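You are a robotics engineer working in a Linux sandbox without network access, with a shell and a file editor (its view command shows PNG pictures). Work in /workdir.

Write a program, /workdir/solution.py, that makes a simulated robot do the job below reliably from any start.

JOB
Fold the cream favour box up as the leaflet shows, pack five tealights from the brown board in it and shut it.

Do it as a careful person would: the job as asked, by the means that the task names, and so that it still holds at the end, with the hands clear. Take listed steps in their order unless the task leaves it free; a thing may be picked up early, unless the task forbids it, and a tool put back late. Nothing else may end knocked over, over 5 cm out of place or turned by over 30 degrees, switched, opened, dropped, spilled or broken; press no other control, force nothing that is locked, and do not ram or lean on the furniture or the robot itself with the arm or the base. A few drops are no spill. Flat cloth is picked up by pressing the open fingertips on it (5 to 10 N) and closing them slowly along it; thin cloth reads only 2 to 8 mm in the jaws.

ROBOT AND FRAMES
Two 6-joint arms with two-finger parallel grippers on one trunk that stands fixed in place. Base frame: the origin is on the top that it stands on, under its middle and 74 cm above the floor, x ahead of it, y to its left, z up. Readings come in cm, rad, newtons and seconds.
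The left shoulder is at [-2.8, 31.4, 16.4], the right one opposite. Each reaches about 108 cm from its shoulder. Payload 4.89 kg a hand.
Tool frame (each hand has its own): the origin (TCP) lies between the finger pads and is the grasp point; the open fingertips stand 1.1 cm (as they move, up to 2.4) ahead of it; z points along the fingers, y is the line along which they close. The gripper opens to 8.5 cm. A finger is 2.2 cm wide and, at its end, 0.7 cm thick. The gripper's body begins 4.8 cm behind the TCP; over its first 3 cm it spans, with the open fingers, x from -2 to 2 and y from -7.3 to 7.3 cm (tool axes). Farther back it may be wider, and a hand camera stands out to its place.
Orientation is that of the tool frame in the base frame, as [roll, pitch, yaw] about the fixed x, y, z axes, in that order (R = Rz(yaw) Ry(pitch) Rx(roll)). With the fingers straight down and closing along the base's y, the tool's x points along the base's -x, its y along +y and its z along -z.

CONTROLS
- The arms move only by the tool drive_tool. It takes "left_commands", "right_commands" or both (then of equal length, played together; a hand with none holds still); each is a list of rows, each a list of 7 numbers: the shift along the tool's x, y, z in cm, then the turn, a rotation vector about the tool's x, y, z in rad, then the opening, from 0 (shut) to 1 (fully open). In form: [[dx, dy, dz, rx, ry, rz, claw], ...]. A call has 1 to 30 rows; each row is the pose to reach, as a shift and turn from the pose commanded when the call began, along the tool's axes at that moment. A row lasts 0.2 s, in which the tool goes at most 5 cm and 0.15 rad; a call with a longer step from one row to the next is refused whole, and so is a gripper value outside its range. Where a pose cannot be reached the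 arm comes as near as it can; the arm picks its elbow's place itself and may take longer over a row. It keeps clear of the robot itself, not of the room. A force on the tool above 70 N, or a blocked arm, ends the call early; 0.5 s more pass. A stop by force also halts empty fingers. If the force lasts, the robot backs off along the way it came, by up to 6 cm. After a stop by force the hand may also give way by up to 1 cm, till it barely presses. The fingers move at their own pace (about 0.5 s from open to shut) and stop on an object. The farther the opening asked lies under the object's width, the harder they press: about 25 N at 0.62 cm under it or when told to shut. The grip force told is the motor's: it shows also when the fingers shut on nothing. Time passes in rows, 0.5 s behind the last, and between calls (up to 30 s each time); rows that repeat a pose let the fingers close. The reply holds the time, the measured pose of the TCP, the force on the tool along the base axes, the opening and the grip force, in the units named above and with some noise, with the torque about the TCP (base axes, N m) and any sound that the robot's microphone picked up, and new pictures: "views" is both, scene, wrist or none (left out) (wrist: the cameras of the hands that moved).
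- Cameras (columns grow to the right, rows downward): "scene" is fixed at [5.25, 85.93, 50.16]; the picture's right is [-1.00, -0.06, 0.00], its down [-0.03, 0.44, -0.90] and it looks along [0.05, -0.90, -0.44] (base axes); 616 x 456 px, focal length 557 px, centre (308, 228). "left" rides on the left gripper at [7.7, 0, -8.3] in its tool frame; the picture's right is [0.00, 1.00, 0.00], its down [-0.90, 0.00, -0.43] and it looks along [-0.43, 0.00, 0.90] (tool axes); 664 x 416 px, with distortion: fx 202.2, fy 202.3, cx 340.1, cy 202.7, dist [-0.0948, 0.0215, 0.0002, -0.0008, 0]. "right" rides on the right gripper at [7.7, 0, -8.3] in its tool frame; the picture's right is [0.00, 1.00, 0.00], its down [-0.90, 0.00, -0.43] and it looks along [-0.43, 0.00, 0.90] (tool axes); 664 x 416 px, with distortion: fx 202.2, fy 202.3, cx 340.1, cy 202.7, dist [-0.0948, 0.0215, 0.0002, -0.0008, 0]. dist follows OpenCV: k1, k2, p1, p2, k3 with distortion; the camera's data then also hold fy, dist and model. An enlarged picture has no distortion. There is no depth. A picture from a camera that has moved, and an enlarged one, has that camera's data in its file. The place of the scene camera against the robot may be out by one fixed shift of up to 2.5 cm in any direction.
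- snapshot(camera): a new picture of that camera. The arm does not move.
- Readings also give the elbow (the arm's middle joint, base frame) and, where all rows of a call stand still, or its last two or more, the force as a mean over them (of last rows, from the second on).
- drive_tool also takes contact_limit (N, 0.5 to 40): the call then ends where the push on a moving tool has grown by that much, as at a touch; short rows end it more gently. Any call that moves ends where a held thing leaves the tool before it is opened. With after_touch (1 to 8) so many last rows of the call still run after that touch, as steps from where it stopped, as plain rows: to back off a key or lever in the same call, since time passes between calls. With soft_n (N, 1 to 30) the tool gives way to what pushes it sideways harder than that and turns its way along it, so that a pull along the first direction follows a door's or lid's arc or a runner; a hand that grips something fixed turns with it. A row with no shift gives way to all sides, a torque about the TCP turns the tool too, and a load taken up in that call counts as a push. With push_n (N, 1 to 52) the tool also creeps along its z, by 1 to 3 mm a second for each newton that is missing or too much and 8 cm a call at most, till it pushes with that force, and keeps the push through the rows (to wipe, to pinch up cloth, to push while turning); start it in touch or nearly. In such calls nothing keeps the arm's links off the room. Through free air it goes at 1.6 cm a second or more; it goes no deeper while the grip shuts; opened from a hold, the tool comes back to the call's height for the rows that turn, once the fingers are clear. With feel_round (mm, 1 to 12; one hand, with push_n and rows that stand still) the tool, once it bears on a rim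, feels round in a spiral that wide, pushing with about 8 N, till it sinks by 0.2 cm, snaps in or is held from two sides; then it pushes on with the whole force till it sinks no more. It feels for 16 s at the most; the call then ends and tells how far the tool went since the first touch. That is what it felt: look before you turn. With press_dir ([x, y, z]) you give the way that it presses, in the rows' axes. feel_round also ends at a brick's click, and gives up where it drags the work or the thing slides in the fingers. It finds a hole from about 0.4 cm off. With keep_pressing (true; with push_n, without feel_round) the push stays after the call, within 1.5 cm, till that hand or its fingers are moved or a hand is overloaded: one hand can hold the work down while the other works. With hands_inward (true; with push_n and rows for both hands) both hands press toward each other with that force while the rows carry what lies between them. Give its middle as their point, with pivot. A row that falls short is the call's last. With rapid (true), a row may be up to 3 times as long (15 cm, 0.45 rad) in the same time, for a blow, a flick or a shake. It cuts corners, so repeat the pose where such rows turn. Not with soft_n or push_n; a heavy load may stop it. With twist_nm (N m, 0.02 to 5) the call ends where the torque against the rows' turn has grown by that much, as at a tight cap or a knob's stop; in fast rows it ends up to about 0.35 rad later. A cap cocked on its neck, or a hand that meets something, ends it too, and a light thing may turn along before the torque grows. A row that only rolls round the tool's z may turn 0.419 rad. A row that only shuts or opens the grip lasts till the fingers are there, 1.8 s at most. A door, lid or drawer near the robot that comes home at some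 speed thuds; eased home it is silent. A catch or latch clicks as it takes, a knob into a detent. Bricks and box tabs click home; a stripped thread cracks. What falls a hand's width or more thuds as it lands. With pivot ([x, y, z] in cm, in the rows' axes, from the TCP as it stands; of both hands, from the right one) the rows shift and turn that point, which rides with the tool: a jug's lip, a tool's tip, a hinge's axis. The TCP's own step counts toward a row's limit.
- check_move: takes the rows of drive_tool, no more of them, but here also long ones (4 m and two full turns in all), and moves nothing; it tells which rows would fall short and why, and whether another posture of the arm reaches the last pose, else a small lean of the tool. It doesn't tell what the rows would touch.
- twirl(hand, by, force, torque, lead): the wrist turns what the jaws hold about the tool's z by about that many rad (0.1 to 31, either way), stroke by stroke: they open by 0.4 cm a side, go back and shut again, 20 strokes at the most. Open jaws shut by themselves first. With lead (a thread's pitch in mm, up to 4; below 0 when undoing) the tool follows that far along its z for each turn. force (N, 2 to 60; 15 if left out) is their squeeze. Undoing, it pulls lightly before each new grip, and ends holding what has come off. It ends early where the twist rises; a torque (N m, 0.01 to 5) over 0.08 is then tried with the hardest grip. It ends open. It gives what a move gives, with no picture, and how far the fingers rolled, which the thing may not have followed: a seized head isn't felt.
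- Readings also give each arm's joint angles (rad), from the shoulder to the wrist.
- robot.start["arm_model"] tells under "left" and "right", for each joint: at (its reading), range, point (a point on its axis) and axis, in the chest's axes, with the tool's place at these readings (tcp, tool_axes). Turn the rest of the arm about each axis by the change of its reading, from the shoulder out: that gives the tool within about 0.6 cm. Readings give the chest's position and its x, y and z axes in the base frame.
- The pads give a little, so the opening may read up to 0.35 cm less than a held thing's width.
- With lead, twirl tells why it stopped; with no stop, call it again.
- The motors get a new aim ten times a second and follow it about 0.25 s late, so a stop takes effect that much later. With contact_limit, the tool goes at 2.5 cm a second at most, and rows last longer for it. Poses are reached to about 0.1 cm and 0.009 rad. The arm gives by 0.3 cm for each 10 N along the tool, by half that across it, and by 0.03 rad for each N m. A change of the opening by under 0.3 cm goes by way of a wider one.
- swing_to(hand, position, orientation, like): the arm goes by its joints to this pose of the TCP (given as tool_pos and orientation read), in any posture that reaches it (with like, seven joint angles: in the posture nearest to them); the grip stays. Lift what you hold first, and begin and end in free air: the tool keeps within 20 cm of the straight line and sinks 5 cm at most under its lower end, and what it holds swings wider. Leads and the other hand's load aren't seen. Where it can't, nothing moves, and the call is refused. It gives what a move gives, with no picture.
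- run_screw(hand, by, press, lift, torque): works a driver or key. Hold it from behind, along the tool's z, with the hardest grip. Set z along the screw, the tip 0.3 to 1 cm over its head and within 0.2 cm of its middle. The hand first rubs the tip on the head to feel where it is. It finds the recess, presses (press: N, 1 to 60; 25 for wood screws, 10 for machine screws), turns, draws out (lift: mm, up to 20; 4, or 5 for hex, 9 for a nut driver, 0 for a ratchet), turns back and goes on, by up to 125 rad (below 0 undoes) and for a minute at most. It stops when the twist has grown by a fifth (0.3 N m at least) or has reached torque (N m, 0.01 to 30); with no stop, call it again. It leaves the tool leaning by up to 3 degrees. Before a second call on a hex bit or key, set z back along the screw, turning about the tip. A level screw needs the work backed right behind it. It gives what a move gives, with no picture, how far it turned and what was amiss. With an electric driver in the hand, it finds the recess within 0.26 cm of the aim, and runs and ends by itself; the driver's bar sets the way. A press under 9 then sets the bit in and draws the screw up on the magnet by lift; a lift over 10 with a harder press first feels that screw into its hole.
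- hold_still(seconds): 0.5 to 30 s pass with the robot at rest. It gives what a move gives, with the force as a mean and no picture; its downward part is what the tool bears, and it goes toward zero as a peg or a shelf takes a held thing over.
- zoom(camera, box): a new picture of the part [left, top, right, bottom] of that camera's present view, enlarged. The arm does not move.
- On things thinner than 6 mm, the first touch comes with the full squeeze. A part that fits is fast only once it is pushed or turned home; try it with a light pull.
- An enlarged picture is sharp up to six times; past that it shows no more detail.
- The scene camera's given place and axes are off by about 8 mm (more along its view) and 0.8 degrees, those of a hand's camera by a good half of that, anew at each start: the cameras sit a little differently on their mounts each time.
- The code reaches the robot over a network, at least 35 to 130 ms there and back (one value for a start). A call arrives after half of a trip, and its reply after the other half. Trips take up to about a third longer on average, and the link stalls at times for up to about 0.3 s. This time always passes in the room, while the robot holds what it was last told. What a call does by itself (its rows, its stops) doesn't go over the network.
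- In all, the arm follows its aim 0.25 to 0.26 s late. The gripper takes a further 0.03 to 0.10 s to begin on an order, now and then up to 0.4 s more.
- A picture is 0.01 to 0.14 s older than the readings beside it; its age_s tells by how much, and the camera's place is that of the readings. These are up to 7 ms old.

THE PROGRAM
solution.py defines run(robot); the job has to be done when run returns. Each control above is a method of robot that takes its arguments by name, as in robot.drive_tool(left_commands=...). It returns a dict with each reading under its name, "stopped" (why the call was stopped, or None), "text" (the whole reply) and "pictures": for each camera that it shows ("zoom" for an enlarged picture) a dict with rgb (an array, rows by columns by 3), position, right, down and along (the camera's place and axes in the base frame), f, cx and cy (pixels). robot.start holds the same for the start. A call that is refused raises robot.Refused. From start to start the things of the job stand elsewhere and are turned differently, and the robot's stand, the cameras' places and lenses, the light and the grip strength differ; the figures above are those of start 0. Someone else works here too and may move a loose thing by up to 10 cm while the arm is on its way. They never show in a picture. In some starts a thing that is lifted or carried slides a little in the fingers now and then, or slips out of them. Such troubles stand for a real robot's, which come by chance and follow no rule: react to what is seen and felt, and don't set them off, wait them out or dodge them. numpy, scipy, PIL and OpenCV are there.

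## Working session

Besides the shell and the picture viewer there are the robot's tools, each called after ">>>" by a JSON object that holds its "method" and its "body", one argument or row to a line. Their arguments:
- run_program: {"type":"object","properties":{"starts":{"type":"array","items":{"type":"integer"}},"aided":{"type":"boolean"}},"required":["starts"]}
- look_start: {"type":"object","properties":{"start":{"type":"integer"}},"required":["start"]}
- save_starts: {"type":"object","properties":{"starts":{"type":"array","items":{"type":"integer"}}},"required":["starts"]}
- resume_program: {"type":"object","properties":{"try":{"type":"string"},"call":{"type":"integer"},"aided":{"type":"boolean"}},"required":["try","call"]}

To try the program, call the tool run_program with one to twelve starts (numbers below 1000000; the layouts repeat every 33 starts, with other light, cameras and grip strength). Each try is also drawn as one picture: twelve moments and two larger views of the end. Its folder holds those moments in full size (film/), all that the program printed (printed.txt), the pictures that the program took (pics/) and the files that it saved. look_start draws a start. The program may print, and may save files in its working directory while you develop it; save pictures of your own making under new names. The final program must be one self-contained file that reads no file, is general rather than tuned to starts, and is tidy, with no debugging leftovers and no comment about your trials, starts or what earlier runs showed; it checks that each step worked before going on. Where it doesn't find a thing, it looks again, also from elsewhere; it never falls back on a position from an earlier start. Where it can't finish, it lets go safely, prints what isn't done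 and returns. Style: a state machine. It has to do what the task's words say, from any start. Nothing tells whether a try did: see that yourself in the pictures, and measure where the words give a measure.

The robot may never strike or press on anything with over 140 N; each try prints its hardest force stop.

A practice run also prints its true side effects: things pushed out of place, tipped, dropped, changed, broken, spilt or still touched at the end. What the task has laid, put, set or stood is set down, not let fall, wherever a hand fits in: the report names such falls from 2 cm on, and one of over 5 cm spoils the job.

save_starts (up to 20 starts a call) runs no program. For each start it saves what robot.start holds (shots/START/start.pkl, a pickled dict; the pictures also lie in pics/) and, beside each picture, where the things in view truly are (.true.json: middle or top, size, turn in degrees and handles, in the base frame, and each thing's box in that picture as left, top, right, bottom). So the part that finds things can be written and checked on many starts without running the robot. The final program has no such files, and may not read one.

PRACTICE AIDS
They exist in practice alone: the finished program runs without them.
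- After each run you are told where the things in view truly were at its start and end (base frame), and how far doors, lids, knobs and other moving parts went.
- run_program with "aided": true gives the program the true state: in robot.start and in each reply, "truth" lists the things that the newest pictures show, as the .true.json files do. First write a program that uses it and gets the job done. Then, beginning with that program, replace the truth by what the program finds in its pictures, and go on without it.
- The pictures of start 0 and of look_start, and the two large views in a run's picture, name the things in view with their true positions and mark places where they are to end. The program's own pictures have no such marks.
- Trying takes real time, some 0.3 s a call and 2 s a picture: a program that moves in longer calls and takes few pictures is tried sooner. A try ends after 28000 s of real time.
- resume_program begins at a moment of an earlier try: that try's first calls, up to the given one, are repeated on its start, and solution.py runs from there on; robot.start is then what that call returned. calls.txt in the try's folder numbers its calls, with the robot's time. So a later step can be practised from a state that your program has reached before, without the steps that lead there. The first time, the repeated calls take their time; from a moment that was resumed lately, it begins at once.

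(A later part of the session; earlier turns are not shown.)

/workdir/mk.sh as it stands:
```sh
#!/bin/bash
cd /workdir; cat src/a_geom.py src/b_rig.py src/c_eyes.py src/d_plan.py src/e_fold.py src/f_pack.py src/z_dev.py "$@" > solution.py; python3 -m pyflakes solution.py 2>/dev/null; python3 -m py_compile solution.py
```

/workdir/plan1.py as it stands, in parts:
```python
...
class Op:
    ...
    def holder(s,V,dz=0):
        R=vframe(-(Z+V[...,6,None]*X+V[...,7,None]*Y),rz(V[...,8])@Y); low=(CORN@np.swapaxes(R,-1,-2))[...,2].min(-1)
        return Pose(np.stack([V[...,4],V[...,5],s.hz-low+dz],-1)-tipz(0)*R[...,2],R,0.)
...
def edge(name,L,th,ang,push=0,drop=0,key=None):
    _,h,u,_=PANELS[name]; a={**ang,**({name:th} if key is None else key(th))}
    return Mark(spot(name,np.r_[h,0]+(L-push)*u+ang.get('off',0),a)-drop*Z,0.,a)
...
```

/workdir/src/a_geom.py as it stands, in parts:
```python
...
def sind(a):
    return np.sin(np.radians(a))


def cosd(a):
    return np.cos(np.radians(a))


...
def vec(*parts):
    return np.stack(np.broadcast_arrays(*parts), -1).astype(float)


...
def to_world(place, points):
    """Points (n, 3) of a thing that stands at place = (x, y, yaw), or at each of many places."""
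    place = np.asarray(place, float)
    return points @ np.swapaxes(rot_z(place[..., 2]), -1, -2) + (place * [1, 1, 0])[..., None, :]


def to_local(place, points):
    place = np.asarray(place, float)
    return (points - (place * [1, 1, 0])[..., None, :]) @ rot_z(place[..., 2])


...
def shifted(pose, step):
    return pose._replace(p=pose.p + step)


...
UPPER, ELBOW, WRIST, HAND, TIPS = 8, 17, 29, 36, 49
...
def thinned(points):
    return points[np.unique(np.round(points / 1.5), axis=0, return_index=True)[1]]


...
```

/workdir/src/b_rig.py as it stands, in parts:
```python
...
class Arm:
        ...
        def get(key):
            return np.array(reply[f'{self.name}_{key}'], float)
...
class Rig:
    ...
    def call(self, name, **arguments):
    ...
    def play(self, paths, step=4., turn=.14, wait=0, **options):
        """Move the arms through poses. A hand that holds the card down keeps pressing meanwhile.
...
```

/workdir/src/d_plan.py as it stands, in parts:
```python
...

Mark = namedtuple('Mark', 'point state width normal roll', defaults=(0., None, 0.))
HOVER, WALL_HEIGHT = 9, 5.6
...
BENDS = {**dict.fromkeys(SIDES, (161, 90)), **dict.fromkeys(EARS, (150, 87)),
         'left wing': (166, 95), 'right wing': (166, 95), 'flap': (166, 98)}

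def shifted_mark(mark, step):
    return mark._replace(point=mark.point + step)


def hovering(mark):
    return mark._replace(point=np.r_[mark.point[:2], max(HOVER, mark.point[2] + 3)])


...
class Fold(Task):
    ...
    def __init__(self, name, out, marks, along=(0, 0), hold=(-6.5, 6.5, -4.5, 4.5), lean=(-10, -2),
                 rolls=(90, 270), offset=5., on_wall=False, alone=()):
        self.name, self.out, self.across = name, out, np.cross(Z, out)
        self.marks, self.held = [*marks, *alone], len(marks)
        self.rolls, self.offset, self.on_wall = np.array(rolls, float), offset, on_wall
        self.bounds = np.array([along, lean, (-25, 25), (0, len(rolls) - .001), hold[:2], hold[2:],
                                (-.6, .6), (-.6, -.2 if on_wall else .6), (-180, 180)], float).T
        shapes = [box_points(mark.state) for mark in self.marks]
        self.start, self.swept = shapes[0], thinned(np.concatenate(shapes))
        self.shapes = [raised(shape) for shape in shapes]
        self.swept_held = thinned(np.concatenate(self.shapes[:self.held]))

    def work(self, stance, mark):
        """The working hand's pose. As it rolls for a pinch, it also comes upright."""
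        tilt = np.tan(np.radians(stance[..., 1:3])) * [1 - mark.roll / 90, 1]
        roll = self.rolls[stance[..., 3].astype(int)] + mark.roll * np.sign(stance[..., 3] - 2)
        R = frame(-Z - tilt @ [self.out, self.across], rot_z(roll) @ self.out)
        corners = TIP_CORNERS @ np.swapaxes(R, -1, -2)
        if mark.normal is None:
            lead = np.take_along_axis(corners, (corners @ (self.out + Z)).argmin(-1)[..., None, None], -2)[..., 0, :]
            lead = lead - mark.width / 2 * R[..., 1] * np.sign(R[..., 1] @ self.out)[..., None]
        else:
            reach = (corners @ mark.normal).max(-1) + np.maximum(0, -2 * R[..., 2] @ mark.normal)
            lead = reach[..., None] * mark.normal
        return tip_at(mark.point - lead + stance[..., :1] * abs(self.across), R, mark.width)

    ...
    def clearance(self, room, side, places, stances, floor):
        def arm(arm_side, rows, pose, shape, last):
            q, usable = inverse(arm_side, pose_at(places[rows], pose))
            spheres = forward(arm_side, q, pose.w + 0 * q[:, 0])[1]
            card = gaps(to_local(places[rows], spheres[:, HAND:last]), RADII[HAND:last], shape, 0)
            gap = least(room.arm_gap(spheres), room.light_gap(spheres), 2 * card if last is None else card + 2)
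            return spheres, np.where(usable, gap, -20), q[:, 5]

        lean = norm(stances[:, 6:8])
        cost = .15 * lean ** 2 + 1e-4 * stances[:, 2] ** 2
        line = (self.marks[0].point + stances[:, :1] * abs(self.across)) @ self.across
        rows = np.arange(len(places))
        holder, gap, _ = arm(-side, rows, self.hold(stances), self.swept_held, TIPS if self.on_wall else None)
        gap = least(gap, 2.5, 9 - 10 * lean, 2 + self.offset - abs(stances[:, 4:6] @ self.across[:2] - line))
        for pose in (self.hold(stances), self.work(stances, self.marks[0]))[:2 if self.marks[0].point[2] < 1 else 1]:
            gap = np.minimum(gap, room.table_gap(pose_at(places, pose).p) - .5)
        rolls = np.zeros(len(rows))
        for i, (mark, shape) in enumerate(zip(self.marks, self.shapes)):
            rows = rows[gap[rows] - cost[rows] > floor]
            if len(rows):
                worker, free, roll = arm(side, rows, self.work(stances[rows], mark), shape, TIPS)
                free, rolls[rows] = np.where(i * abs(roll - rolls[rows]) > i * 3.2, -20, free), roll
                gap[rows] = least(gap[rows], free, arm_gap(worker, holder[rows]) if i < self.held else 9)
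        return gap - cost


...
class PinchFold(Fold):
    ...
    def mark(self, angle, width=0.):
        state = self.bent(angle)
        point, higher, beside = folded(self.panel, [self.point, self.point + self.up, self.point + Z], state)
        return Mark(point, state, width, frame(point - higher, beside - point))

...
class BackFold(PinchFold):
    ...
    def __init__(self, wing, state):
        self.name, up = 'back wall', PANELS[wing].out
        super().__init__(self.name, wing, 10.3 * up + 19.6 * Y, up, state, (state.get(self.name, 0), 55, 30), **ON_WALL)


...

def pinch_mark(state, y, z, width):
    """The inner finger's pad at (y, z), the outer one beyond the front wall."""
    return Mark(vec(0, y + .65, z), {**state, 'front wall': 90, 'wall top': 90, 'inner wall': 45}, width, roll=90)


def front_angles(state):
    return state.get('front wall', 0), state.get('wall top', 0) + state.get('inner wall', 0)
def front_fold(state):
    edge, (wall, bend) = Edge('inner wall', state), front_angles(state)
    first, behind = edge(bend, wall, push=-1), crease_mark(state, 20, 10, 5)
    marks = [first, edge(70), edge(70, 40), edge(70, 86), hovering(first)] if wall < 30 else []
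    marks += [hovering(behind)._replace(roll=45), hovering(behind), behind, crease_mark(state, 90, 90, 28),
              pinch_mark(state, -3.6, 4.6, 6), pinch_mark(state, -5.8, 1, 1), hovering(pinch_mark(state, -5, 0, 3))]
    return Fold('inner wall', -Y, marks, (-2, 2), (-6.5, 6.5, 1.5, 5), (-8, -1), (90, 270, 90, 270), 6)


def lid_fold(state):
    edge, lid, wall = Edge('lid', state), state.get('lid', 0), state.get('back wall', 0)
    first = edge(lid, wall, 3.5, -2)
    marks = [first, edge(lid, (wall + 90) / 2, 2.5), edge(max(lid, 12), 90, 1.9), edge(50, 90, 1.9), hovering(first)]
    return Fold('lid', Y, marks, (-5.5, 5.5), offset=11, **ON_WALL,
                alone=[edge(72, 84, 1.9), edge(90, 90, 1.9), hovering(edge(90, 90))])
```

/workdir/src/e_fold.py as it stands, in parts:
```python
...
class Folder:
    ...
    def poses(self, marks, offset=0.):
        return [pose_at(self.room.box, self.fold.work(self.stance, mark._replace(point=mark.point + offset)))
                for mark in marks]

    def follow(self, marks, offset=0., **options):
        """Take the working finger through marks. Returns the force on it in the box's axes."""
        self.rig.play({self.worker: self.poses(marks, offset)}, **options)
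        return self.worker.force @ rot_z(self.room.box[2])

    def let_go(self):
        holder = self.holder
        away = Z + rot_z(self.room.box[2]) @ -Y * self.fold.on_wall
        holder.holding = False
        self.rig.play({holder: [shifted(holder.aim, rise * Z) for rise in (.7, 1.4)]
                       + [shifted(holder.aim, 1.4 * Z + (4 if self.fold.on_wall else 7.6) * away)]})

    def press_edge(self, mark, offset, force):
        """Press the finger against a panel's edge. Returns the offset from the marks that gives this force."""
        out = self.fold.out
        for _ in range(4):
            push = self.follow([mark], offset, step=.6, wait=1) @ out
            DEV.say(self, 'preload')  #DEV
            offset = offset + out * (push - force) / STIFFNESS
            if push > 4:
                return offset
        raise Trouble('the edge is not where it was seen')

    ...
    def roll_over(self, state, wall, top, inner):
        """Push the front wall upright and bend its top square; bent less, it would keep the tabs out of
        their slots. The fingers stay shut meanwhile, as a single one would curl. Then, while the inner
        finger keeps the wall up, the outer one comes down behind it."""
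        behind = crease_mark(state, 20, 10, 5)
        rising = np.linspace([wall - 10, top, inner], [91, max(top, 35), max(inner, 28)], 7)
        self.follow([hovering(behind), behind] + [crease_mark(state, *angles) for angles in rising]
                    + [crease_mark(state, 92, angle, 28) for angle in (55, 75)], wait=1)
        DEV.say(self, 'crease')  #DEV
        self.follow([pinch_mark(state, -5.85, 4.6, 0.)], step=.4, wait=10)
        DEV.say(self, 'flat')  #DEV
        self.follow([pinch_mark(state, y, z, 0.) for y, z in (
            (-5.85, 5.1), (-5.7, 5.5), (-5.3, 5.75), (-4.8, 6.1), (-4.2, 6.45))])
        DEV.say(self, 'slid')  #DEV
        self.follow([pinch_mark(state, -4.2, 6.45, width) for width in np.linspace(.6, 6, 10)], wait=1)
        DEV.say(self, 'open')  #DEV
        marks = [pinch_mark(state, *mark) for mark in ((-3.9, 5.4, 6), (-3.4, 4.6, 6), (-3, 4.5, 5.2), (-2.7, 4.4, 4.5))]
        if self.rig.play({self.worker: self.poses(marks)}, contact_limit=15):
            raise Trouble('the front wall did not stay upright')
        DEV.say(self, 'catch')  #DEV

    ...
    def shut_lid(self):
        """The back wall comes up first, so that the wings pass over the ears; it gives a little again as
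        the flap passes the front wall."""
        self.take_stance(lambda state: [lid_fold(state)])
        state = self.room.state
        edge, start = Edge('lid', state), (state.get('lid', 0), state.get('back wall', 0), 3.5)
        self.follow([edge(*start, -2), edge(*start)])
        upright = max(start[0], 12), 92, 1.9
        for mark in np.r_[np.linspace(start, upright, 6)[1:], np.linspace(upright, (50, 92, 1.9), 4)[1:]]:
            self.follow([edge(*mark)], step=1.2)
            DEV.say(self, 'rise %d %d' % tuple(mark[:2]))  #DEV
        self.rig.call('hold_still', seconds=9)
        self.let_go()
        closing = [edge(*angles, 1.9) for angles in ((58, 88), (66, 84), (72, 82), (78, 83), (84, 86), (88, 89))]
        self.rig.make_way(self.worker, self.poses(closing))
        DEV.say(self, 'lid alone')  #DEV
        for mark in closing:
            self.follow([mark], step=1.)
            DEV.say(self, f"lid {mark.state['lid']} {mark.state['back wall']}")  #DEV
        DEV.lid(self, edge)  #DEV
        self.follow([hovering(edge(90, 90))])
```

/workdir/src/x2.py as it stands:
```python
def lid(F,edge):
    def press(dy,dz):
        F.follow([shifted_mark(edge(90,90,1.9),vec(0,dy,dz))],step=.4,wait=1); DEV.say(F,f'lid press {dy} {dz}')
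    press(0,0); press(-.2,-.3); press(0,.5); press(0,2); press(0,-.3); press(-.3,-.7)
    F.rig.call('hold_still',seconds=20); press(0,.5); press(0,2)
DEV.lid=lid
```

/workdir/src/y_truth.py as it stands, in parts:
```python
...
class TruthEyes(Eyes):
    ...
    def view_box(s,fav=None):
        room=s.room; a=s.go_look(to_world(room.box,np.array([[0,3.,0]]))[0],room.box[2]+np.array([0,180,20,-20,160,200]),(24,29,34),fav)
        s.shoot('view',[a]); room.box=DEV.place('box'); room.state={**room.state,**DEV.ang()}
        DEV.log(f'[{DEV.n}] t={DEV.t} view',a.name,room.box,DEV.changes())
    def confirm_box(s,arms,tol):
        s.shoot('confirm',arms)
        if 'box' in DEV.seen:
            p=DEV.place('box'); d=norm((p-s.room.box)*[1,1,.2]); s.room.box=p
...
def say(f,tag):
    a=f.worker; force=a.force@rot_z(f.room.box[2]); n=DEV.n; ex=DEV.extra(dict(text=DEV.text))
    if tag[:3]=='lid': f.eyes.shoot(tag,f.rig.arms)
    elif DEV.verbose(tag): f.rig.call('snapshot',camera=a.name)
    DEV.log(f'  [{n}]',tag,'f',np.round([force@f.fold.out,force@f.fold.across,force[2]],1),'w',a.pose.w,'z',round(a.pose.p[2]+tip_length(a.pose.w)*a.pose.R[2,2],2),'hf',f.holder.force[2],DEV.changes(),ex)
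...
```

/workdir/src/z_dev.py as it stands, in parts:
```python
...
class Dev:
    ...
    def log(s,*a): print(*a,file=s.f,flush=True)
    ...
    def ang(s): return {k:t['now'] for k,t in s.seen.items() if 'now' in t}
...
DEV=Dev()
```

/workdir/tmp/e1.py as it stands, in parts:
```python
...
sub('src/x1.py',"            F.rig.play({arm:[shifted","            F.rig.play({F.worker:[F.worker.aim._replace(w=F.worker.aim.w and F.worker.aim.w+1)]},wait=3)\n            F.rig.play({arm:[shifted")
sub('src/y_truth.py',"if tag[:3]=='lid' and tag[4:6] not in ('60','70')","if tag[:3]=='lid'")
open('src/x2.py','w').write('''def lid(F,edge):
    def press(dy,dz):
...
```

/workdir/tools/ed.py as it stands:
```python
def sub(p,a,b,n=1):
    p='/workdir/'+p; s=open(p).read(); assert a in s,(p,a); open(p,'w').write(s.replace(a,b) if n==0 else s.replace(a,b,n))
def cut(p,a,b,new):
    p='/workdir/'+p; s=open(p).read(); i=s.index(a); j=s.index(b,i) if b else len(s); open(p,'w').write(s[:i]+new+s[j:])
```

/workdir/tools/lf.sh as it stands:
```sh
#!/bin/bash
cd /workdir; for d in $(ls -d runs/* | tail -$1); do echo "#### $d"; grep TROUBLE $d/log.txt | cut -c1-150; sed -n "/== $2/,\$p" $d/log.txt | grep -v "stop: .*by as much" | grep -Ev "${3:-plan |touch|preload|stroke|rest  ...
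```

```bash
cd /workdir; tools/lf.sh 4 fold_front "plan |touch|rest f|gripped|ear 50| shift| over f|== fold_flap| view|lifted [0-9]|carried|slid [0-9]|open [0-9]|down [TF]|pack_one|^\[\[|preload|stroke|carry by|LIGHT|low f|loose f" | cut -c1-125
```

```text
#### runs/043_start1
TROUBLE the front wall did not stay upright
TROUBLE the front wall did not stay upright
== fold_F
 [169] up f [ 2.8 -0.8 2.2] w 0.0 z 8.32  inner=15.8 top=40.6 F=90.5 R F ear=90.2 L F ear=90.2 
 [173] crease f [ 2.7 -0.1 9.9] w 0.0 z 6.49  inner=8.6 top=53.9 
 [175] flat f [ 0.1 -2.6 20.1] w 0.0 z 5.94  top=95.8 F=87.0 
 [177] slid f [ 1.2 -0.7 1. ] w 0.0 z 6.99  top=69.1 
 [179] open f [ 1.1 -1.3 1.8] w 5.99 z 6.94  top=81.8 inner=10.6 F=74.5 
TROUBLE the F did not stay upR
== fold_F
 [197] crease f [-0.4 -0.7 4.7] w 0.02 z 5.97  top=75.0 F=89.1 
 [199] flat f [-1.4 -2.6 20.1] w 0.02 z 5.59  top=94.5 F=86.3 
 [201] slid f [0.4 0.7 0.4] w 0.02 z 6.64  top=69.8 
 [203] open f [-0.1 1.1 2. ] w 6.08 z 6.78  inner=16.1 top=81.5 F=68.3 
TROUBLE the F did not stay upR
#### runs/043_start11
TROUBLE stopped in row 3 (left hand): the force on the tool passed its limit at 70 N (the readings are from after the stop); 
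TROUBLE stopped in row 2 (right hand): the force on the tool passed its limit at 74 N (the readings are from after the stop);
== fold_F
 [181] up f [2.6 0.1 0.7] w 0.0 z 7.97  inner=22.0 top=39.9 F=90.5 L F ear=90.1 
 [185] crease f [ 6.8 -3.6 10.4] w 0.0 z 5.99  top=65.4 inner=14.1 L F ear=96.3 
 [187] flat f [ 1.4 -6.4 25.3] w 0.0 z 5.58  top=88.4 inner=12.5 R F ear=96.1 
 [189] slid f [ 1.6 -0.6 2.5] w 0.0 z 6.59  top=64.9 L F ear=89.6 
 [191] open f [-1.2 0.2 1.1] w 6.06 z 6.66  top=76.5 inner=15.2 F=75.8 
 [193] catch f [ 1.1 -0.3 2.7] w 4.53 z 4.48  top=86.1 inner=22.9 F=90.3 L side=89.9 R F ear=89.8 
 stop: stopped in row 5 (R hand): the held thing L the tool; the commanded pose is now the measured one | [ 0.21 -0.17 2.65 2
 [200] shut f [-3.2 -2.6 1.3] w 0.92 z 1.71  inner=109.6 top=70.6 
 note: heard: click, click
 [202] down f [ 0.1 -5.1 12.9] w 0.95 z 1.58  inner=99.7 top=80.7 heard: click, click
 [207] home f [ 0.5 -5.4 23.6] w 0.0 z 5.68  top=84.6 inner=94.6 
== raise_B
 [395] lifted B f [ 0.1 -1.2 0. ] w 0.28 z 11.95  L wing=94.4 lid=3.6 
== shut_lid
 [415] rise 2 42 f [ 4.8 -0.9 5. ] w 0.01 z 9.97  lid=10.8 
 [417] rise 4 54 f [-0.1 -0.5 -0.7] w 0.01 z 12.76  lid=8.3 
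 [419] rise 7 67 f [ 0.4 0.4 -0.5] w 0.01 z 14.93  
 [421] rise 9 79 f [ 0.3 -0.5 -0.9] w 0.01 z 15.94  
 [423] rise 12 92 f [ 0.4 -0.6 -1.2] w 0.01 z 16.2  lid=11.6 L wing=91.2 
 [425] rise 24 92 f [ 0.4 -0.3 -0.2] w 0.01 z 15.42  lid=23.9 
 [427] rise 37 92 f [ 0.7 -0.3 -0.3] w 0.01 z 14.22  lid=36.4 
 [429] rise 50 92 f [7.4 0.3 6.8] w 0.01 z 12.83  lid=47.4 
 stop: stopped in row 3 (L hand): the force on the tool passed its limit at 70 N (the readings are from after the stop); the 
TROUBLE stopped in row 3 (L hand): the force on the tool passed its limit at 70 N (the readings are from after the stop); the
== shut_lid
 [449] rise 24 54 f [ 0.2 -0.5 0.6] w 0.01 z 14.07  top=94.8 inner=84.4 
 [451] rise 24 63 f [-0.3 0.3 -0.2] w 0.01 z 15.09  lid=27.8 
 [453] rise 24 73 f [-0. -0.3 -0.4] w 0.01 z 15.66  lid=29.8 
 [455] rise 24 82 f [ 0.6 -0.1 0.8] w 0.01 z 15.75  lid=32.3 
 [457] rise 24 92 f [ 0.4 -1.3 0.3] w 0.01 z 15.56  lid=34.2 
 [459] rise 32 92 f [ 0.3 -0. 0.2] w 0.01 z 14.83  lid=37.7 
 [461] rise 41 92 f [ 1. -0.7 0. ] w 0.01 z 13.8  flap=102.3 lid=41.7 
 [463] rise 50 92 f [ 0.5 -0.5 0.5] w 0.01 z 12.7  lid=49.7 
 [466] lid alone f [ 1. 0.2 -0.1] w 0.01 z 12.69  flap=95.4 
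 [469] lid 58 88 f [-0.4 0.9 0.7] w 0.01 z 12.05 -0.7 lid=52.8 
 [472] lid 66 84 f [ 1.6 -0.7 1.1] w 0.01 z 11.36 -0.7 lid=56.0 
 [475] lid 72 82 f [-0.7 -0.2 1. ] w 0.01 z 10.68  lid=59.9 
 [478] lid 78 83 f [0.4 0.9 0.4] w 0.01 z 9.51 -0.6 lid=67.7 
 [481] lid 84 86 f [ 9.9 9.4 37.1] w 0.01 z 9.25  
 stop: stopped in row 2 (R hand): the force on the tool passed its limit at 74 N (the readings are from after the stop); the 
TROUBLE stopped in row 2 (R hand): the force on the tool passed its limit at 74 N (the readings are from after the stop); the
#### runs/043_start14
== fold_F
 [209] up f [ 0.2 -0.5 2.4] w 0.0 z 7.89  inner=13.6 top=47.3 F=90.5 L F ear=90.1 R F ear=90.1 
 [213] crease f [ 4.9 1.6 11. ] w 0.0 z 6.14  top=66.3 inner=6.8 
 [215] flat f [ 5.2 4.2 29.4] w 0.0 z 5.7  top=96.2 L side=90.0 
 [217] slid f [0.5 0.4 0.7] w 0.0 z 6.75  top=69.8 F=88.5 
 [219] open f [ 1.1 -1.1 1.4] w 6.04 z 6.76  top=80.2 inner=8.3 F=78.7 
 [221] catch f [0.2 0. 1.3] w 4.71 z 4.66  top=90.4 inner=21.7 F=86.6 
 [227] shut f [-0.8 -2.8 0.1] w 0.95 z 1.82  inner=108.8 top=71.3 
 note: heard: click, click
 [229] down f [ 1.4 -0.5 7.4] w 0.95 z 1.36  inner=98.9 top=81.5 heard: click, click
 [234] home f [ 2. 8.5 28.4] w 0.0 z 5.78  top=93.0 inner=86.2 
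== raise_B
 [450] lifted B f [ 0.4 0.3 -0.3] w 0.29 z 12.19  lid=5.4 
== shut_lid
 [470] rise 2 42 f [ 0.9 0.1 -0.6] w 0.0 z 9.28 -0.2 lid=2.4 
 [472] rise 4 54 f [3.1 0.2 1.1] w 0.0 z 12.39 -0.3 lid=5.6 
 [474] rise 7 67 f [-0.8 -0.5 0. ] w 0.0 z 14.45  
 [476] rise 9 79 f [-0.8 -0.7 0.2] w 0.0 z 15.64 -0.2 
 [478] rise 12 92 f [-0.6 -0.5 0.2] w 0.0 z 15.8 -0.5 
 [480] rise 24 92 f [-0.2 0.2 -0.1] w 0.0 z 14.93 -0.9 
 [482] rise 37 92 f [ 0.4 -0.1 -0.1] w 0.0 z 13.73  
 [484] rise 50 92 f [-0.8 -0.8 -0.5] w 0.0 z 12.16  
 [488] lid alone f [ 0.3 -0.7 0.1] w 0.0 z 12.14  B=19.1 
 [491] lid 58 88 f [0.1 0.1 0.3] w 0.0 z 11.52  
 [494] lid 66 84 f [0.9 0.4 1.1] w 0.0 z 10.89  
 [497] lid 72 82 f [-0.6 -0. 0.1] w 0.0 z 10.32 -0.5 
 [500] lid 78 83 f [ 0. -0.6 0.3] w 0.0 z 9.08  
 [503] lid 84 86 f [0.1 0.5 0.5] w 0.0 z 7.54  
 [506] lid 88 89 f [ 0.4 -0.2 -0.2] w 0.0 z 6.17  
 [509] lid press 0 0 f [ 0.5 -0.1 0.3] w 0.0 z 5.65 -0.9 
 [512] lid press -0.2 -0.3 f [ 0.4 -0.3 0.4] w 0.0 z 5.34  
 [515] lid press 0 0.5 f [0.2 0.5 0. ] w 0.0 z 6.15 -0.3 
 [518] lid press 0 2 f [ 0.7 -0.3 0.2] w 0.0 z 7.69  
 [521] lid press 0 -0.3 f [ 0.6 -0. -0.2] w 0.0 z 5.43 -0.4 
 [524] lid press -0.3 -0.7 f [-0.1 -0.1 0.5] w 0.0 z 4.94 -0.4 
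 [528] lid press 0 0.5 f [-0.2 0.3 0.9] w 0.0 z 6.17  
 [531] lid press 0 2 f [-0.8 -0.4 0.5] w 0.0 z 7.66  
#### runs/043_start17
TROUBLE stopped in row 2 (left hand): the force on the tool passed its limit at 84 N (the readings are from after the stop); 
TROUBLE stopped in row 2 (right hand): the force on the tool passed its limit at 74 N (the readings are from after the stop);
== fold_F
 [179] up f [ 1.4 -0.2 1.6] w 0.0 z 8.23  inner=16.0 top=41.6 F=90.5 R F ear=90.3 L F ear=90.2 
 [183] crease f [ 5.2 -2.6 9.2] w 0.0 z 6.35  inner=11.4 top=58.4 
 [185] flat f [-0.9 -2.6 16.5] w 0.0 z 5.7  top=95.8 inner=9.4 
 [187] slid f [ 0.3 -0. 1. ] w 0.0 z 6.8  top=68.8 F=88.0 
 [189] open f [ 0.5 -0.9 1.9] w 5.99 z 6.9  inner=11.5 top=81.9 F=72.8 L F ear=88.6 
 [191] catch f [0.5 0.9 1.2] w 4.49 z 4.72  top=89.7 inner=18.7 F=89.0 
 stop: stopped in row 2 (R hand): the held thing L the tool; the commanded pose is now the measured one | [ 1.43 -0.17 2.69 2
 [198] shut f [ 1.8 -2.6 0.2] w 1.93 z 1.91  inner=80.3 top=84.9 
 [203] shut f [5.2 2.8 0. ] w 0.96 z 1.86  inner=110.5 top=69.5 
 [205] down f [ 2.9 -2.5 16.4] w 0.96 z 1.84  
 note: heard: click, click
 [210] home f [ 1.7 -4. 19.5] w 0.0 z 5.82  top=89.4 inner=89.8 heard: click, click
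== raise_B
 [392] lifted B f [ 0.7 -0.7 -1.3] w 0.32 z 11.97  L wing=94.2 top=91.5 lid=3.7 inner=87.7 
== shut_lid
 [412] rise 2 42 f [ 1.7 -0.2 0.7] w 0.02 z 9.52  top=93.8 inner=85.4 F=90.6 lid=22.8 
 [414] rise 4 54 f [0.9 0.4 1.1] w 0.02 z 12.74  
 [416] rise 7 67 f [ 0.3 0.3 -0.5] w 0.02 z 14.78  lid=28.7 
 [418] rise 9 79 f [ 0.8 -0.6 -0.4] w 0.02 z 15.81  lid=32.0 
 [420] rise 12 92 f [0.1 0.5 0.2] w 0.02 z 15.86  
 [422] rise 24 92 f [ 0.9 -0.3 0.3] w 0.02 z 15.27  lid=29.7 
 [424] rise 37 92 f [ 1.2 -0.5 0.7] w 0.02 z 14.04  lid=36.8 
 [426] rise 50 92 f [1.9 0.3 0.9] w 0.02 z 12.43  flap=102.9 lid=49.0 
 [430] lid alone f [-0. 0.4 1.7] w 0.02 z 12.44 -0.2 flap=97.1 R B ear=90.0 
 [433] lid 58 88 f [-0.4 0.4 0.9] w 0.02 z 11.79  lid=52.4 
 [436] lid 66 84 f [ 1. -0.4 0.4] w 0.02 z 11.19  lid=55.2 
 [439] lid 72 82 f [-0.3 0.1 -0.2] w 0.02 z 10.56 -0.7 lid=58.8 
 [442] lid 78 83 f [ 2.3 -0.3 0.8] w 0.02 z 9.42  lid=66.9 
 [445] lid 84 86 f [15.9 6.4 39.2] w 0.02 z 9.09 -0.2 
 stop: stopped in row 2 (L hand): the force on the tool passed its limit at 84 N (the readings are from after the stop); the 
TROUBLE stopped in row 2 (L hand): the force on the tool passed its limit at 84 N (the readings are from after the stop); the
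== shut_lid
 [466] rise 35 55 f [-0.2 1.1 0.2] w 0.01 z 14.19  lid=38.0 
 [468] rise 35 64 f [-1. 0.3 0. ] w 0.01 z 14.84  
 [470] rise 35 73 f [ 0.9 -0. 0.7] w 0.01 z 15.03  lid=42.7 
 [472] rise 35 82 f [0.8 0.8 0.5] w 0.01 z 15.04  lid=46.0 
 [474] rise 35 92 f [-0.7 -0.4 -0.1] w 0.01 z 14.39  lid=49.9 
 [476] rise 40 92 f [-0.1 -0.2 -0.9] w 0.01 z 13.85  lid=53.2 
 [478] rise 45 92 f [-0.1 -0. 0.1] w 0.01 z 13.28  lid=56.0 
 [480] rise 50 92 f [-0.3 0.5 0.5] w 0.01 z 12.52  lid=59.1 
 [484] lid alone f [-0.4 0.2 1.2] w 0.01 z 12.51 -0.4 
 [487] lid 58 88 f [-0.4 0.8 0. ] w 0.01 z 11.87 -0.3 lid=60.7 
 [490] lid 66 84 f [0.6 0.6 1. ] w 0.01 z 11.3  
 [493] lid 72 82 f [ 0.2 -0.2 0.5] w 0.01 z 10.64 -0.6 lid=63.5 
 [496] lid 78 83 f [ 0. -0.2 0.3] w 0.01 z 9.5  lid=68.0 
 [499] lid 84 86 f [13.4 4.9 31.2] w 0.01 z 9.31  
 [502] lid 88 89 f [16.3 11.7 64.3] w 0.01 z 9.26  top=95.4 inner=83.8 
 stop: stopped in row 2 (R hand): the force on the tool passed its limit at 74 N (the readings are from after the stop); the 
TROUBLE stopped in row 2 (R hand): the force on the tool passed its limit at 74 N (the readings are from after the stop); the
```

```bash
cd /workdir; cat > tmp/e3.py <<'EOF'
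import sys; sys.path.insert(0,'tools')
from ed import *
A='src/a_geom.py';B='src/b_rig.py';D='src/d_plan.py'; E='src/e_fold.py'; P='src/f_pack.py'
sub(D,"'point state width normal roll', defaults=(0., None, 0.))","'point state width normal roll lean', defaults=(0., None, 0., 0.))")
sub(D,"tilt = np.tan(np.radians(stance[..., 1:3])) * [1 - mark.roll / 90, 1]","tilt = np.tan(np.radians(stance[..., 1:3] * [1 - mark.roll / 90, 1] + [mark.lean, 0]))")
sub(D,"def pinch_mark(state, y, z, width):","def pinch_mark(state, y, z, width, lean=0.):")
sub(D,"width, roll=90)\n\n\ndef front_angles","width,\n                roll=90, lean=lean)\n\n\ndef front_angles")
sub(D,"pinch_mark(state, -3.6, 4.6, 6)","pinch_mark(state, -4.2, 6.6, 6.5, 18)")
sub(D,"thinned(np.concatenate(self.shapes[:self.held]))","thinned(np.concatenate(self.shapes[:self.held]))\n        if on_wall:\n            self.swept_held = np.r_[self.swept_held[self.swept_held[:, 2] > 6.5], [-50 * Z]]")
sub(D,"self.swept_held, TIPS if self.on_wall else None)","self.swept_held, None)")
sub(D,"'flap': (166, 98)","'flap': (181, 105)")
sub(D,"(state.get(self.name, 0), 55, 30)","(state.get(self.name, 0), 62, 30)")
sub(D,"edge(50, 90, 1.9), hovering(first)]","edge(42, 90, 1.9), hovering(first)]")
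sub(D,"edge(72, 84, 1.9)","edge(68, 90, 1.9)")
cut(E,"        self.follow([pinch_mark(state, -4.2, 6.45, width)","        DEV.say(self, 'catch')",'''        self.follow([pinch_mark(state, -4.2, 6.45, width) for width in np.linspace(.9, 6.5, 7)]
                    + [pinch_mark(state, -4.2, 6.6, 6.5, 18)])
        DEV.say(self, 'open')  #DEV
        self.follow([pinch_mark(state, *mark) for mark in (
            (-4.1, 6.2, 6, 17), (-3.9, 5.8, 5.4, 16), (-3.6, 5.4, 4.9, 14), (-3.2, 4.9, 4.6, 9), (-2.7, 4.4, 4.5, 0))])
''')
cut(E,"        away = Z + rot_z","    def press_edge",'''        steps = [.7 * Z, 1.4 * Z, HOVER * Z]
        if self.fold.on_wall:
            steps = to_world(self.room.box * Z, np.array([[0, 0, .7], [0, 0, 1.1], [0, -3, 1.3], [0, -4.5, 5]]))
        holder.holding = False
        self.rig.play({holder: [shifted(holder.aim, step) for step in steps]})

''')
sub(E,"(50, 92, 1.9), 4)","(42, 92, 1.9), 4)")
sub(E,"for angles in ((58, 88), (66, 84), (72, 82), (78, 83), (84, 86), (88, 89))]","for angles in ((55, 89), (64, 88), (70, 88), (76, 89), (82, 90), (87, 90))]")
sub(E,"            self.follow([mark], step=1.)\n","            self.rig.play({self.worker: self.poses([mark])}, contact_limit=6)\n")
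sub(E,"if self.rig.play({self.worker: self.poses(marks)}, contact_limit=15)","zzz") if 0 else 0
sub('src/y_truth.py',"room.state={**room.state,**DEV.ang()}\n        DEV.log(f'[{DEV.n}] t=","""room.state={**room.state,**DEV.ang()}
        if 'lid' in DEV.seen and 'back wall' not in DEV.seen:
            w=np.arange(0,91.); l=room.state['lid']; c=to_local(room.box,np.array([DEV.seen['lid']['centre']]))[0]
            room.state['back wall']=w[np.hypot(6.66+5.28*cosd(w)+6.15*cosd(w+l)-c[1],.15+5.28*sind(w)+6.15*sind(w+l)-c[2]).argmin()]; DEV.log('  back wall',room.state['back wall'])
        DEV.log(f'[{DEV.n}] t=""")
open('src/x2.py','w').write('''def lid(F,edge):
    def press(dy,dz):
        F.rig.play({F.worker:F.poses([shifted_mark(edge(90,90,1.9),vec(0,dy,dz))])},contact_limit=15); DEV.say(F,f'lid press {dy} {dz}')
    press(0,0); press(-.3,-.3); press(0,.5); press(0,2); press(0,-.3); press(-.6,-.7)
    F.rig.call('hold_still',seconds=20); press(0,.5); press(0,2)
DEV.lid=lid
''')
EOF
python3 tmp/e3.py; ./mk.sh src/y_truth.py src/x1.py src/x2.py; sed -n '/def shut_lid/,$p' src/e_fold.py; (timeout 500 python3 tools/dry.py 1 & timeout 500 python3 tools/dry.py 17; wait) 2>&1 | tail
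```

```text
    def shut_lid(self):
        """The back wall comes up first, so that the wings pass over the ears; it gives a little again as
        the flap passes the front wall."""
        self.take_stance(lambda state: [lid_fold(state)])
        state = self.room.state
        edge, start = Edge('lid', state), (state.get('lid', 0), state.get('back wall', 0), 3.5)
        self.follow([edge(*start, -2), edge(*start)])
        upright = max(start[0], 12), 92, 1.9
        for mark in np.r_[np.linspace(start, upright, 6)[1:], np.linspace(upright, (42, 92, 1.9), 4)[1:]]:
            self.follow([edge(*mark)], step=1.2)
            DEV.say(self, 'rise %d %d' % tuple(mark[:2]))  #DEV
        self.rig.call('hold_still', seconds=9)
        self.let_go()
        closing = [edge(*angles, 1.9) for angles in ((55, 89), (64, 88), (70, 88), (76, 89), (82, 90), (87, 90))]
        self.rig.make_way(self.worker, self.poses(closing))
        DEV.say(self, 'lid alone')  #DEV
        for mark in closing:
            self.rig.play({self.worker: self.poses([mark])}, contact_limit=6)
            DEV.say(self, f"lid {mark.state['lid']} {mark.state['back wall']}")  #DEV
        DEV.lid(self, edge)  #DEV
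        self.follow([hovering(edge(90, 90))])

1 00000101100000000 bad 1 sim 977 cpu 109
log /workdir/tmp/dry7751.txt
17 00001101100000001 bad 0 sim 985 cpu 141
log /workdir/tmp/dry7750.txt
```

```bash
cd /workdir; ls; ls src tools; wc -l src/*.py solution.py; cat mk.sh
```

```text
__pycache__
e1.py
e10.py
e2.py
e3.py
e4.py
e5.py
e6.py
e7.py
e8.py
e9.py
kin0.py
lib0.py
lib1.py
mk.sh
ops1.py
ops2.py
pics
plan1.py
runs
shots
solution.py
src
start0
tmp
tools
src:
a_geom.py
b_rig.py
c_eyes.py
d_plan.py
e_fold.py
f_pack.py
x1.py
x2.py
y_truth.py
z_dev.py

tools:
crop.py
dry.py
ed.py
geo.py
lay.py
layouts.py
lf.sh
lg.sh
mont.py
top.py
top2.py
   342 src/a_geom.py
   191 src/b_rig.py
    29 src/c_eyes.py
   233 src/d_plan.py
   276 src/e_fold.py
    98 src/f_pack.py
    28 src/x1.py
     6 src/x2.py
    50 src/y_truth.py
    21 src/z_dev.py
  1274 solution.py
  2548 total
#!/bin/bash
cd /workdir; cat src/a_geom.py src/b_rig.py src/c_eyes.py src/d_plan.py src/e_fold.py src/f_pack.py src/z_dev.py "$@" > solution.py; python3 -m pyflakes solution.py 2>/dev/null; python3 -m py_compile solution.py
```

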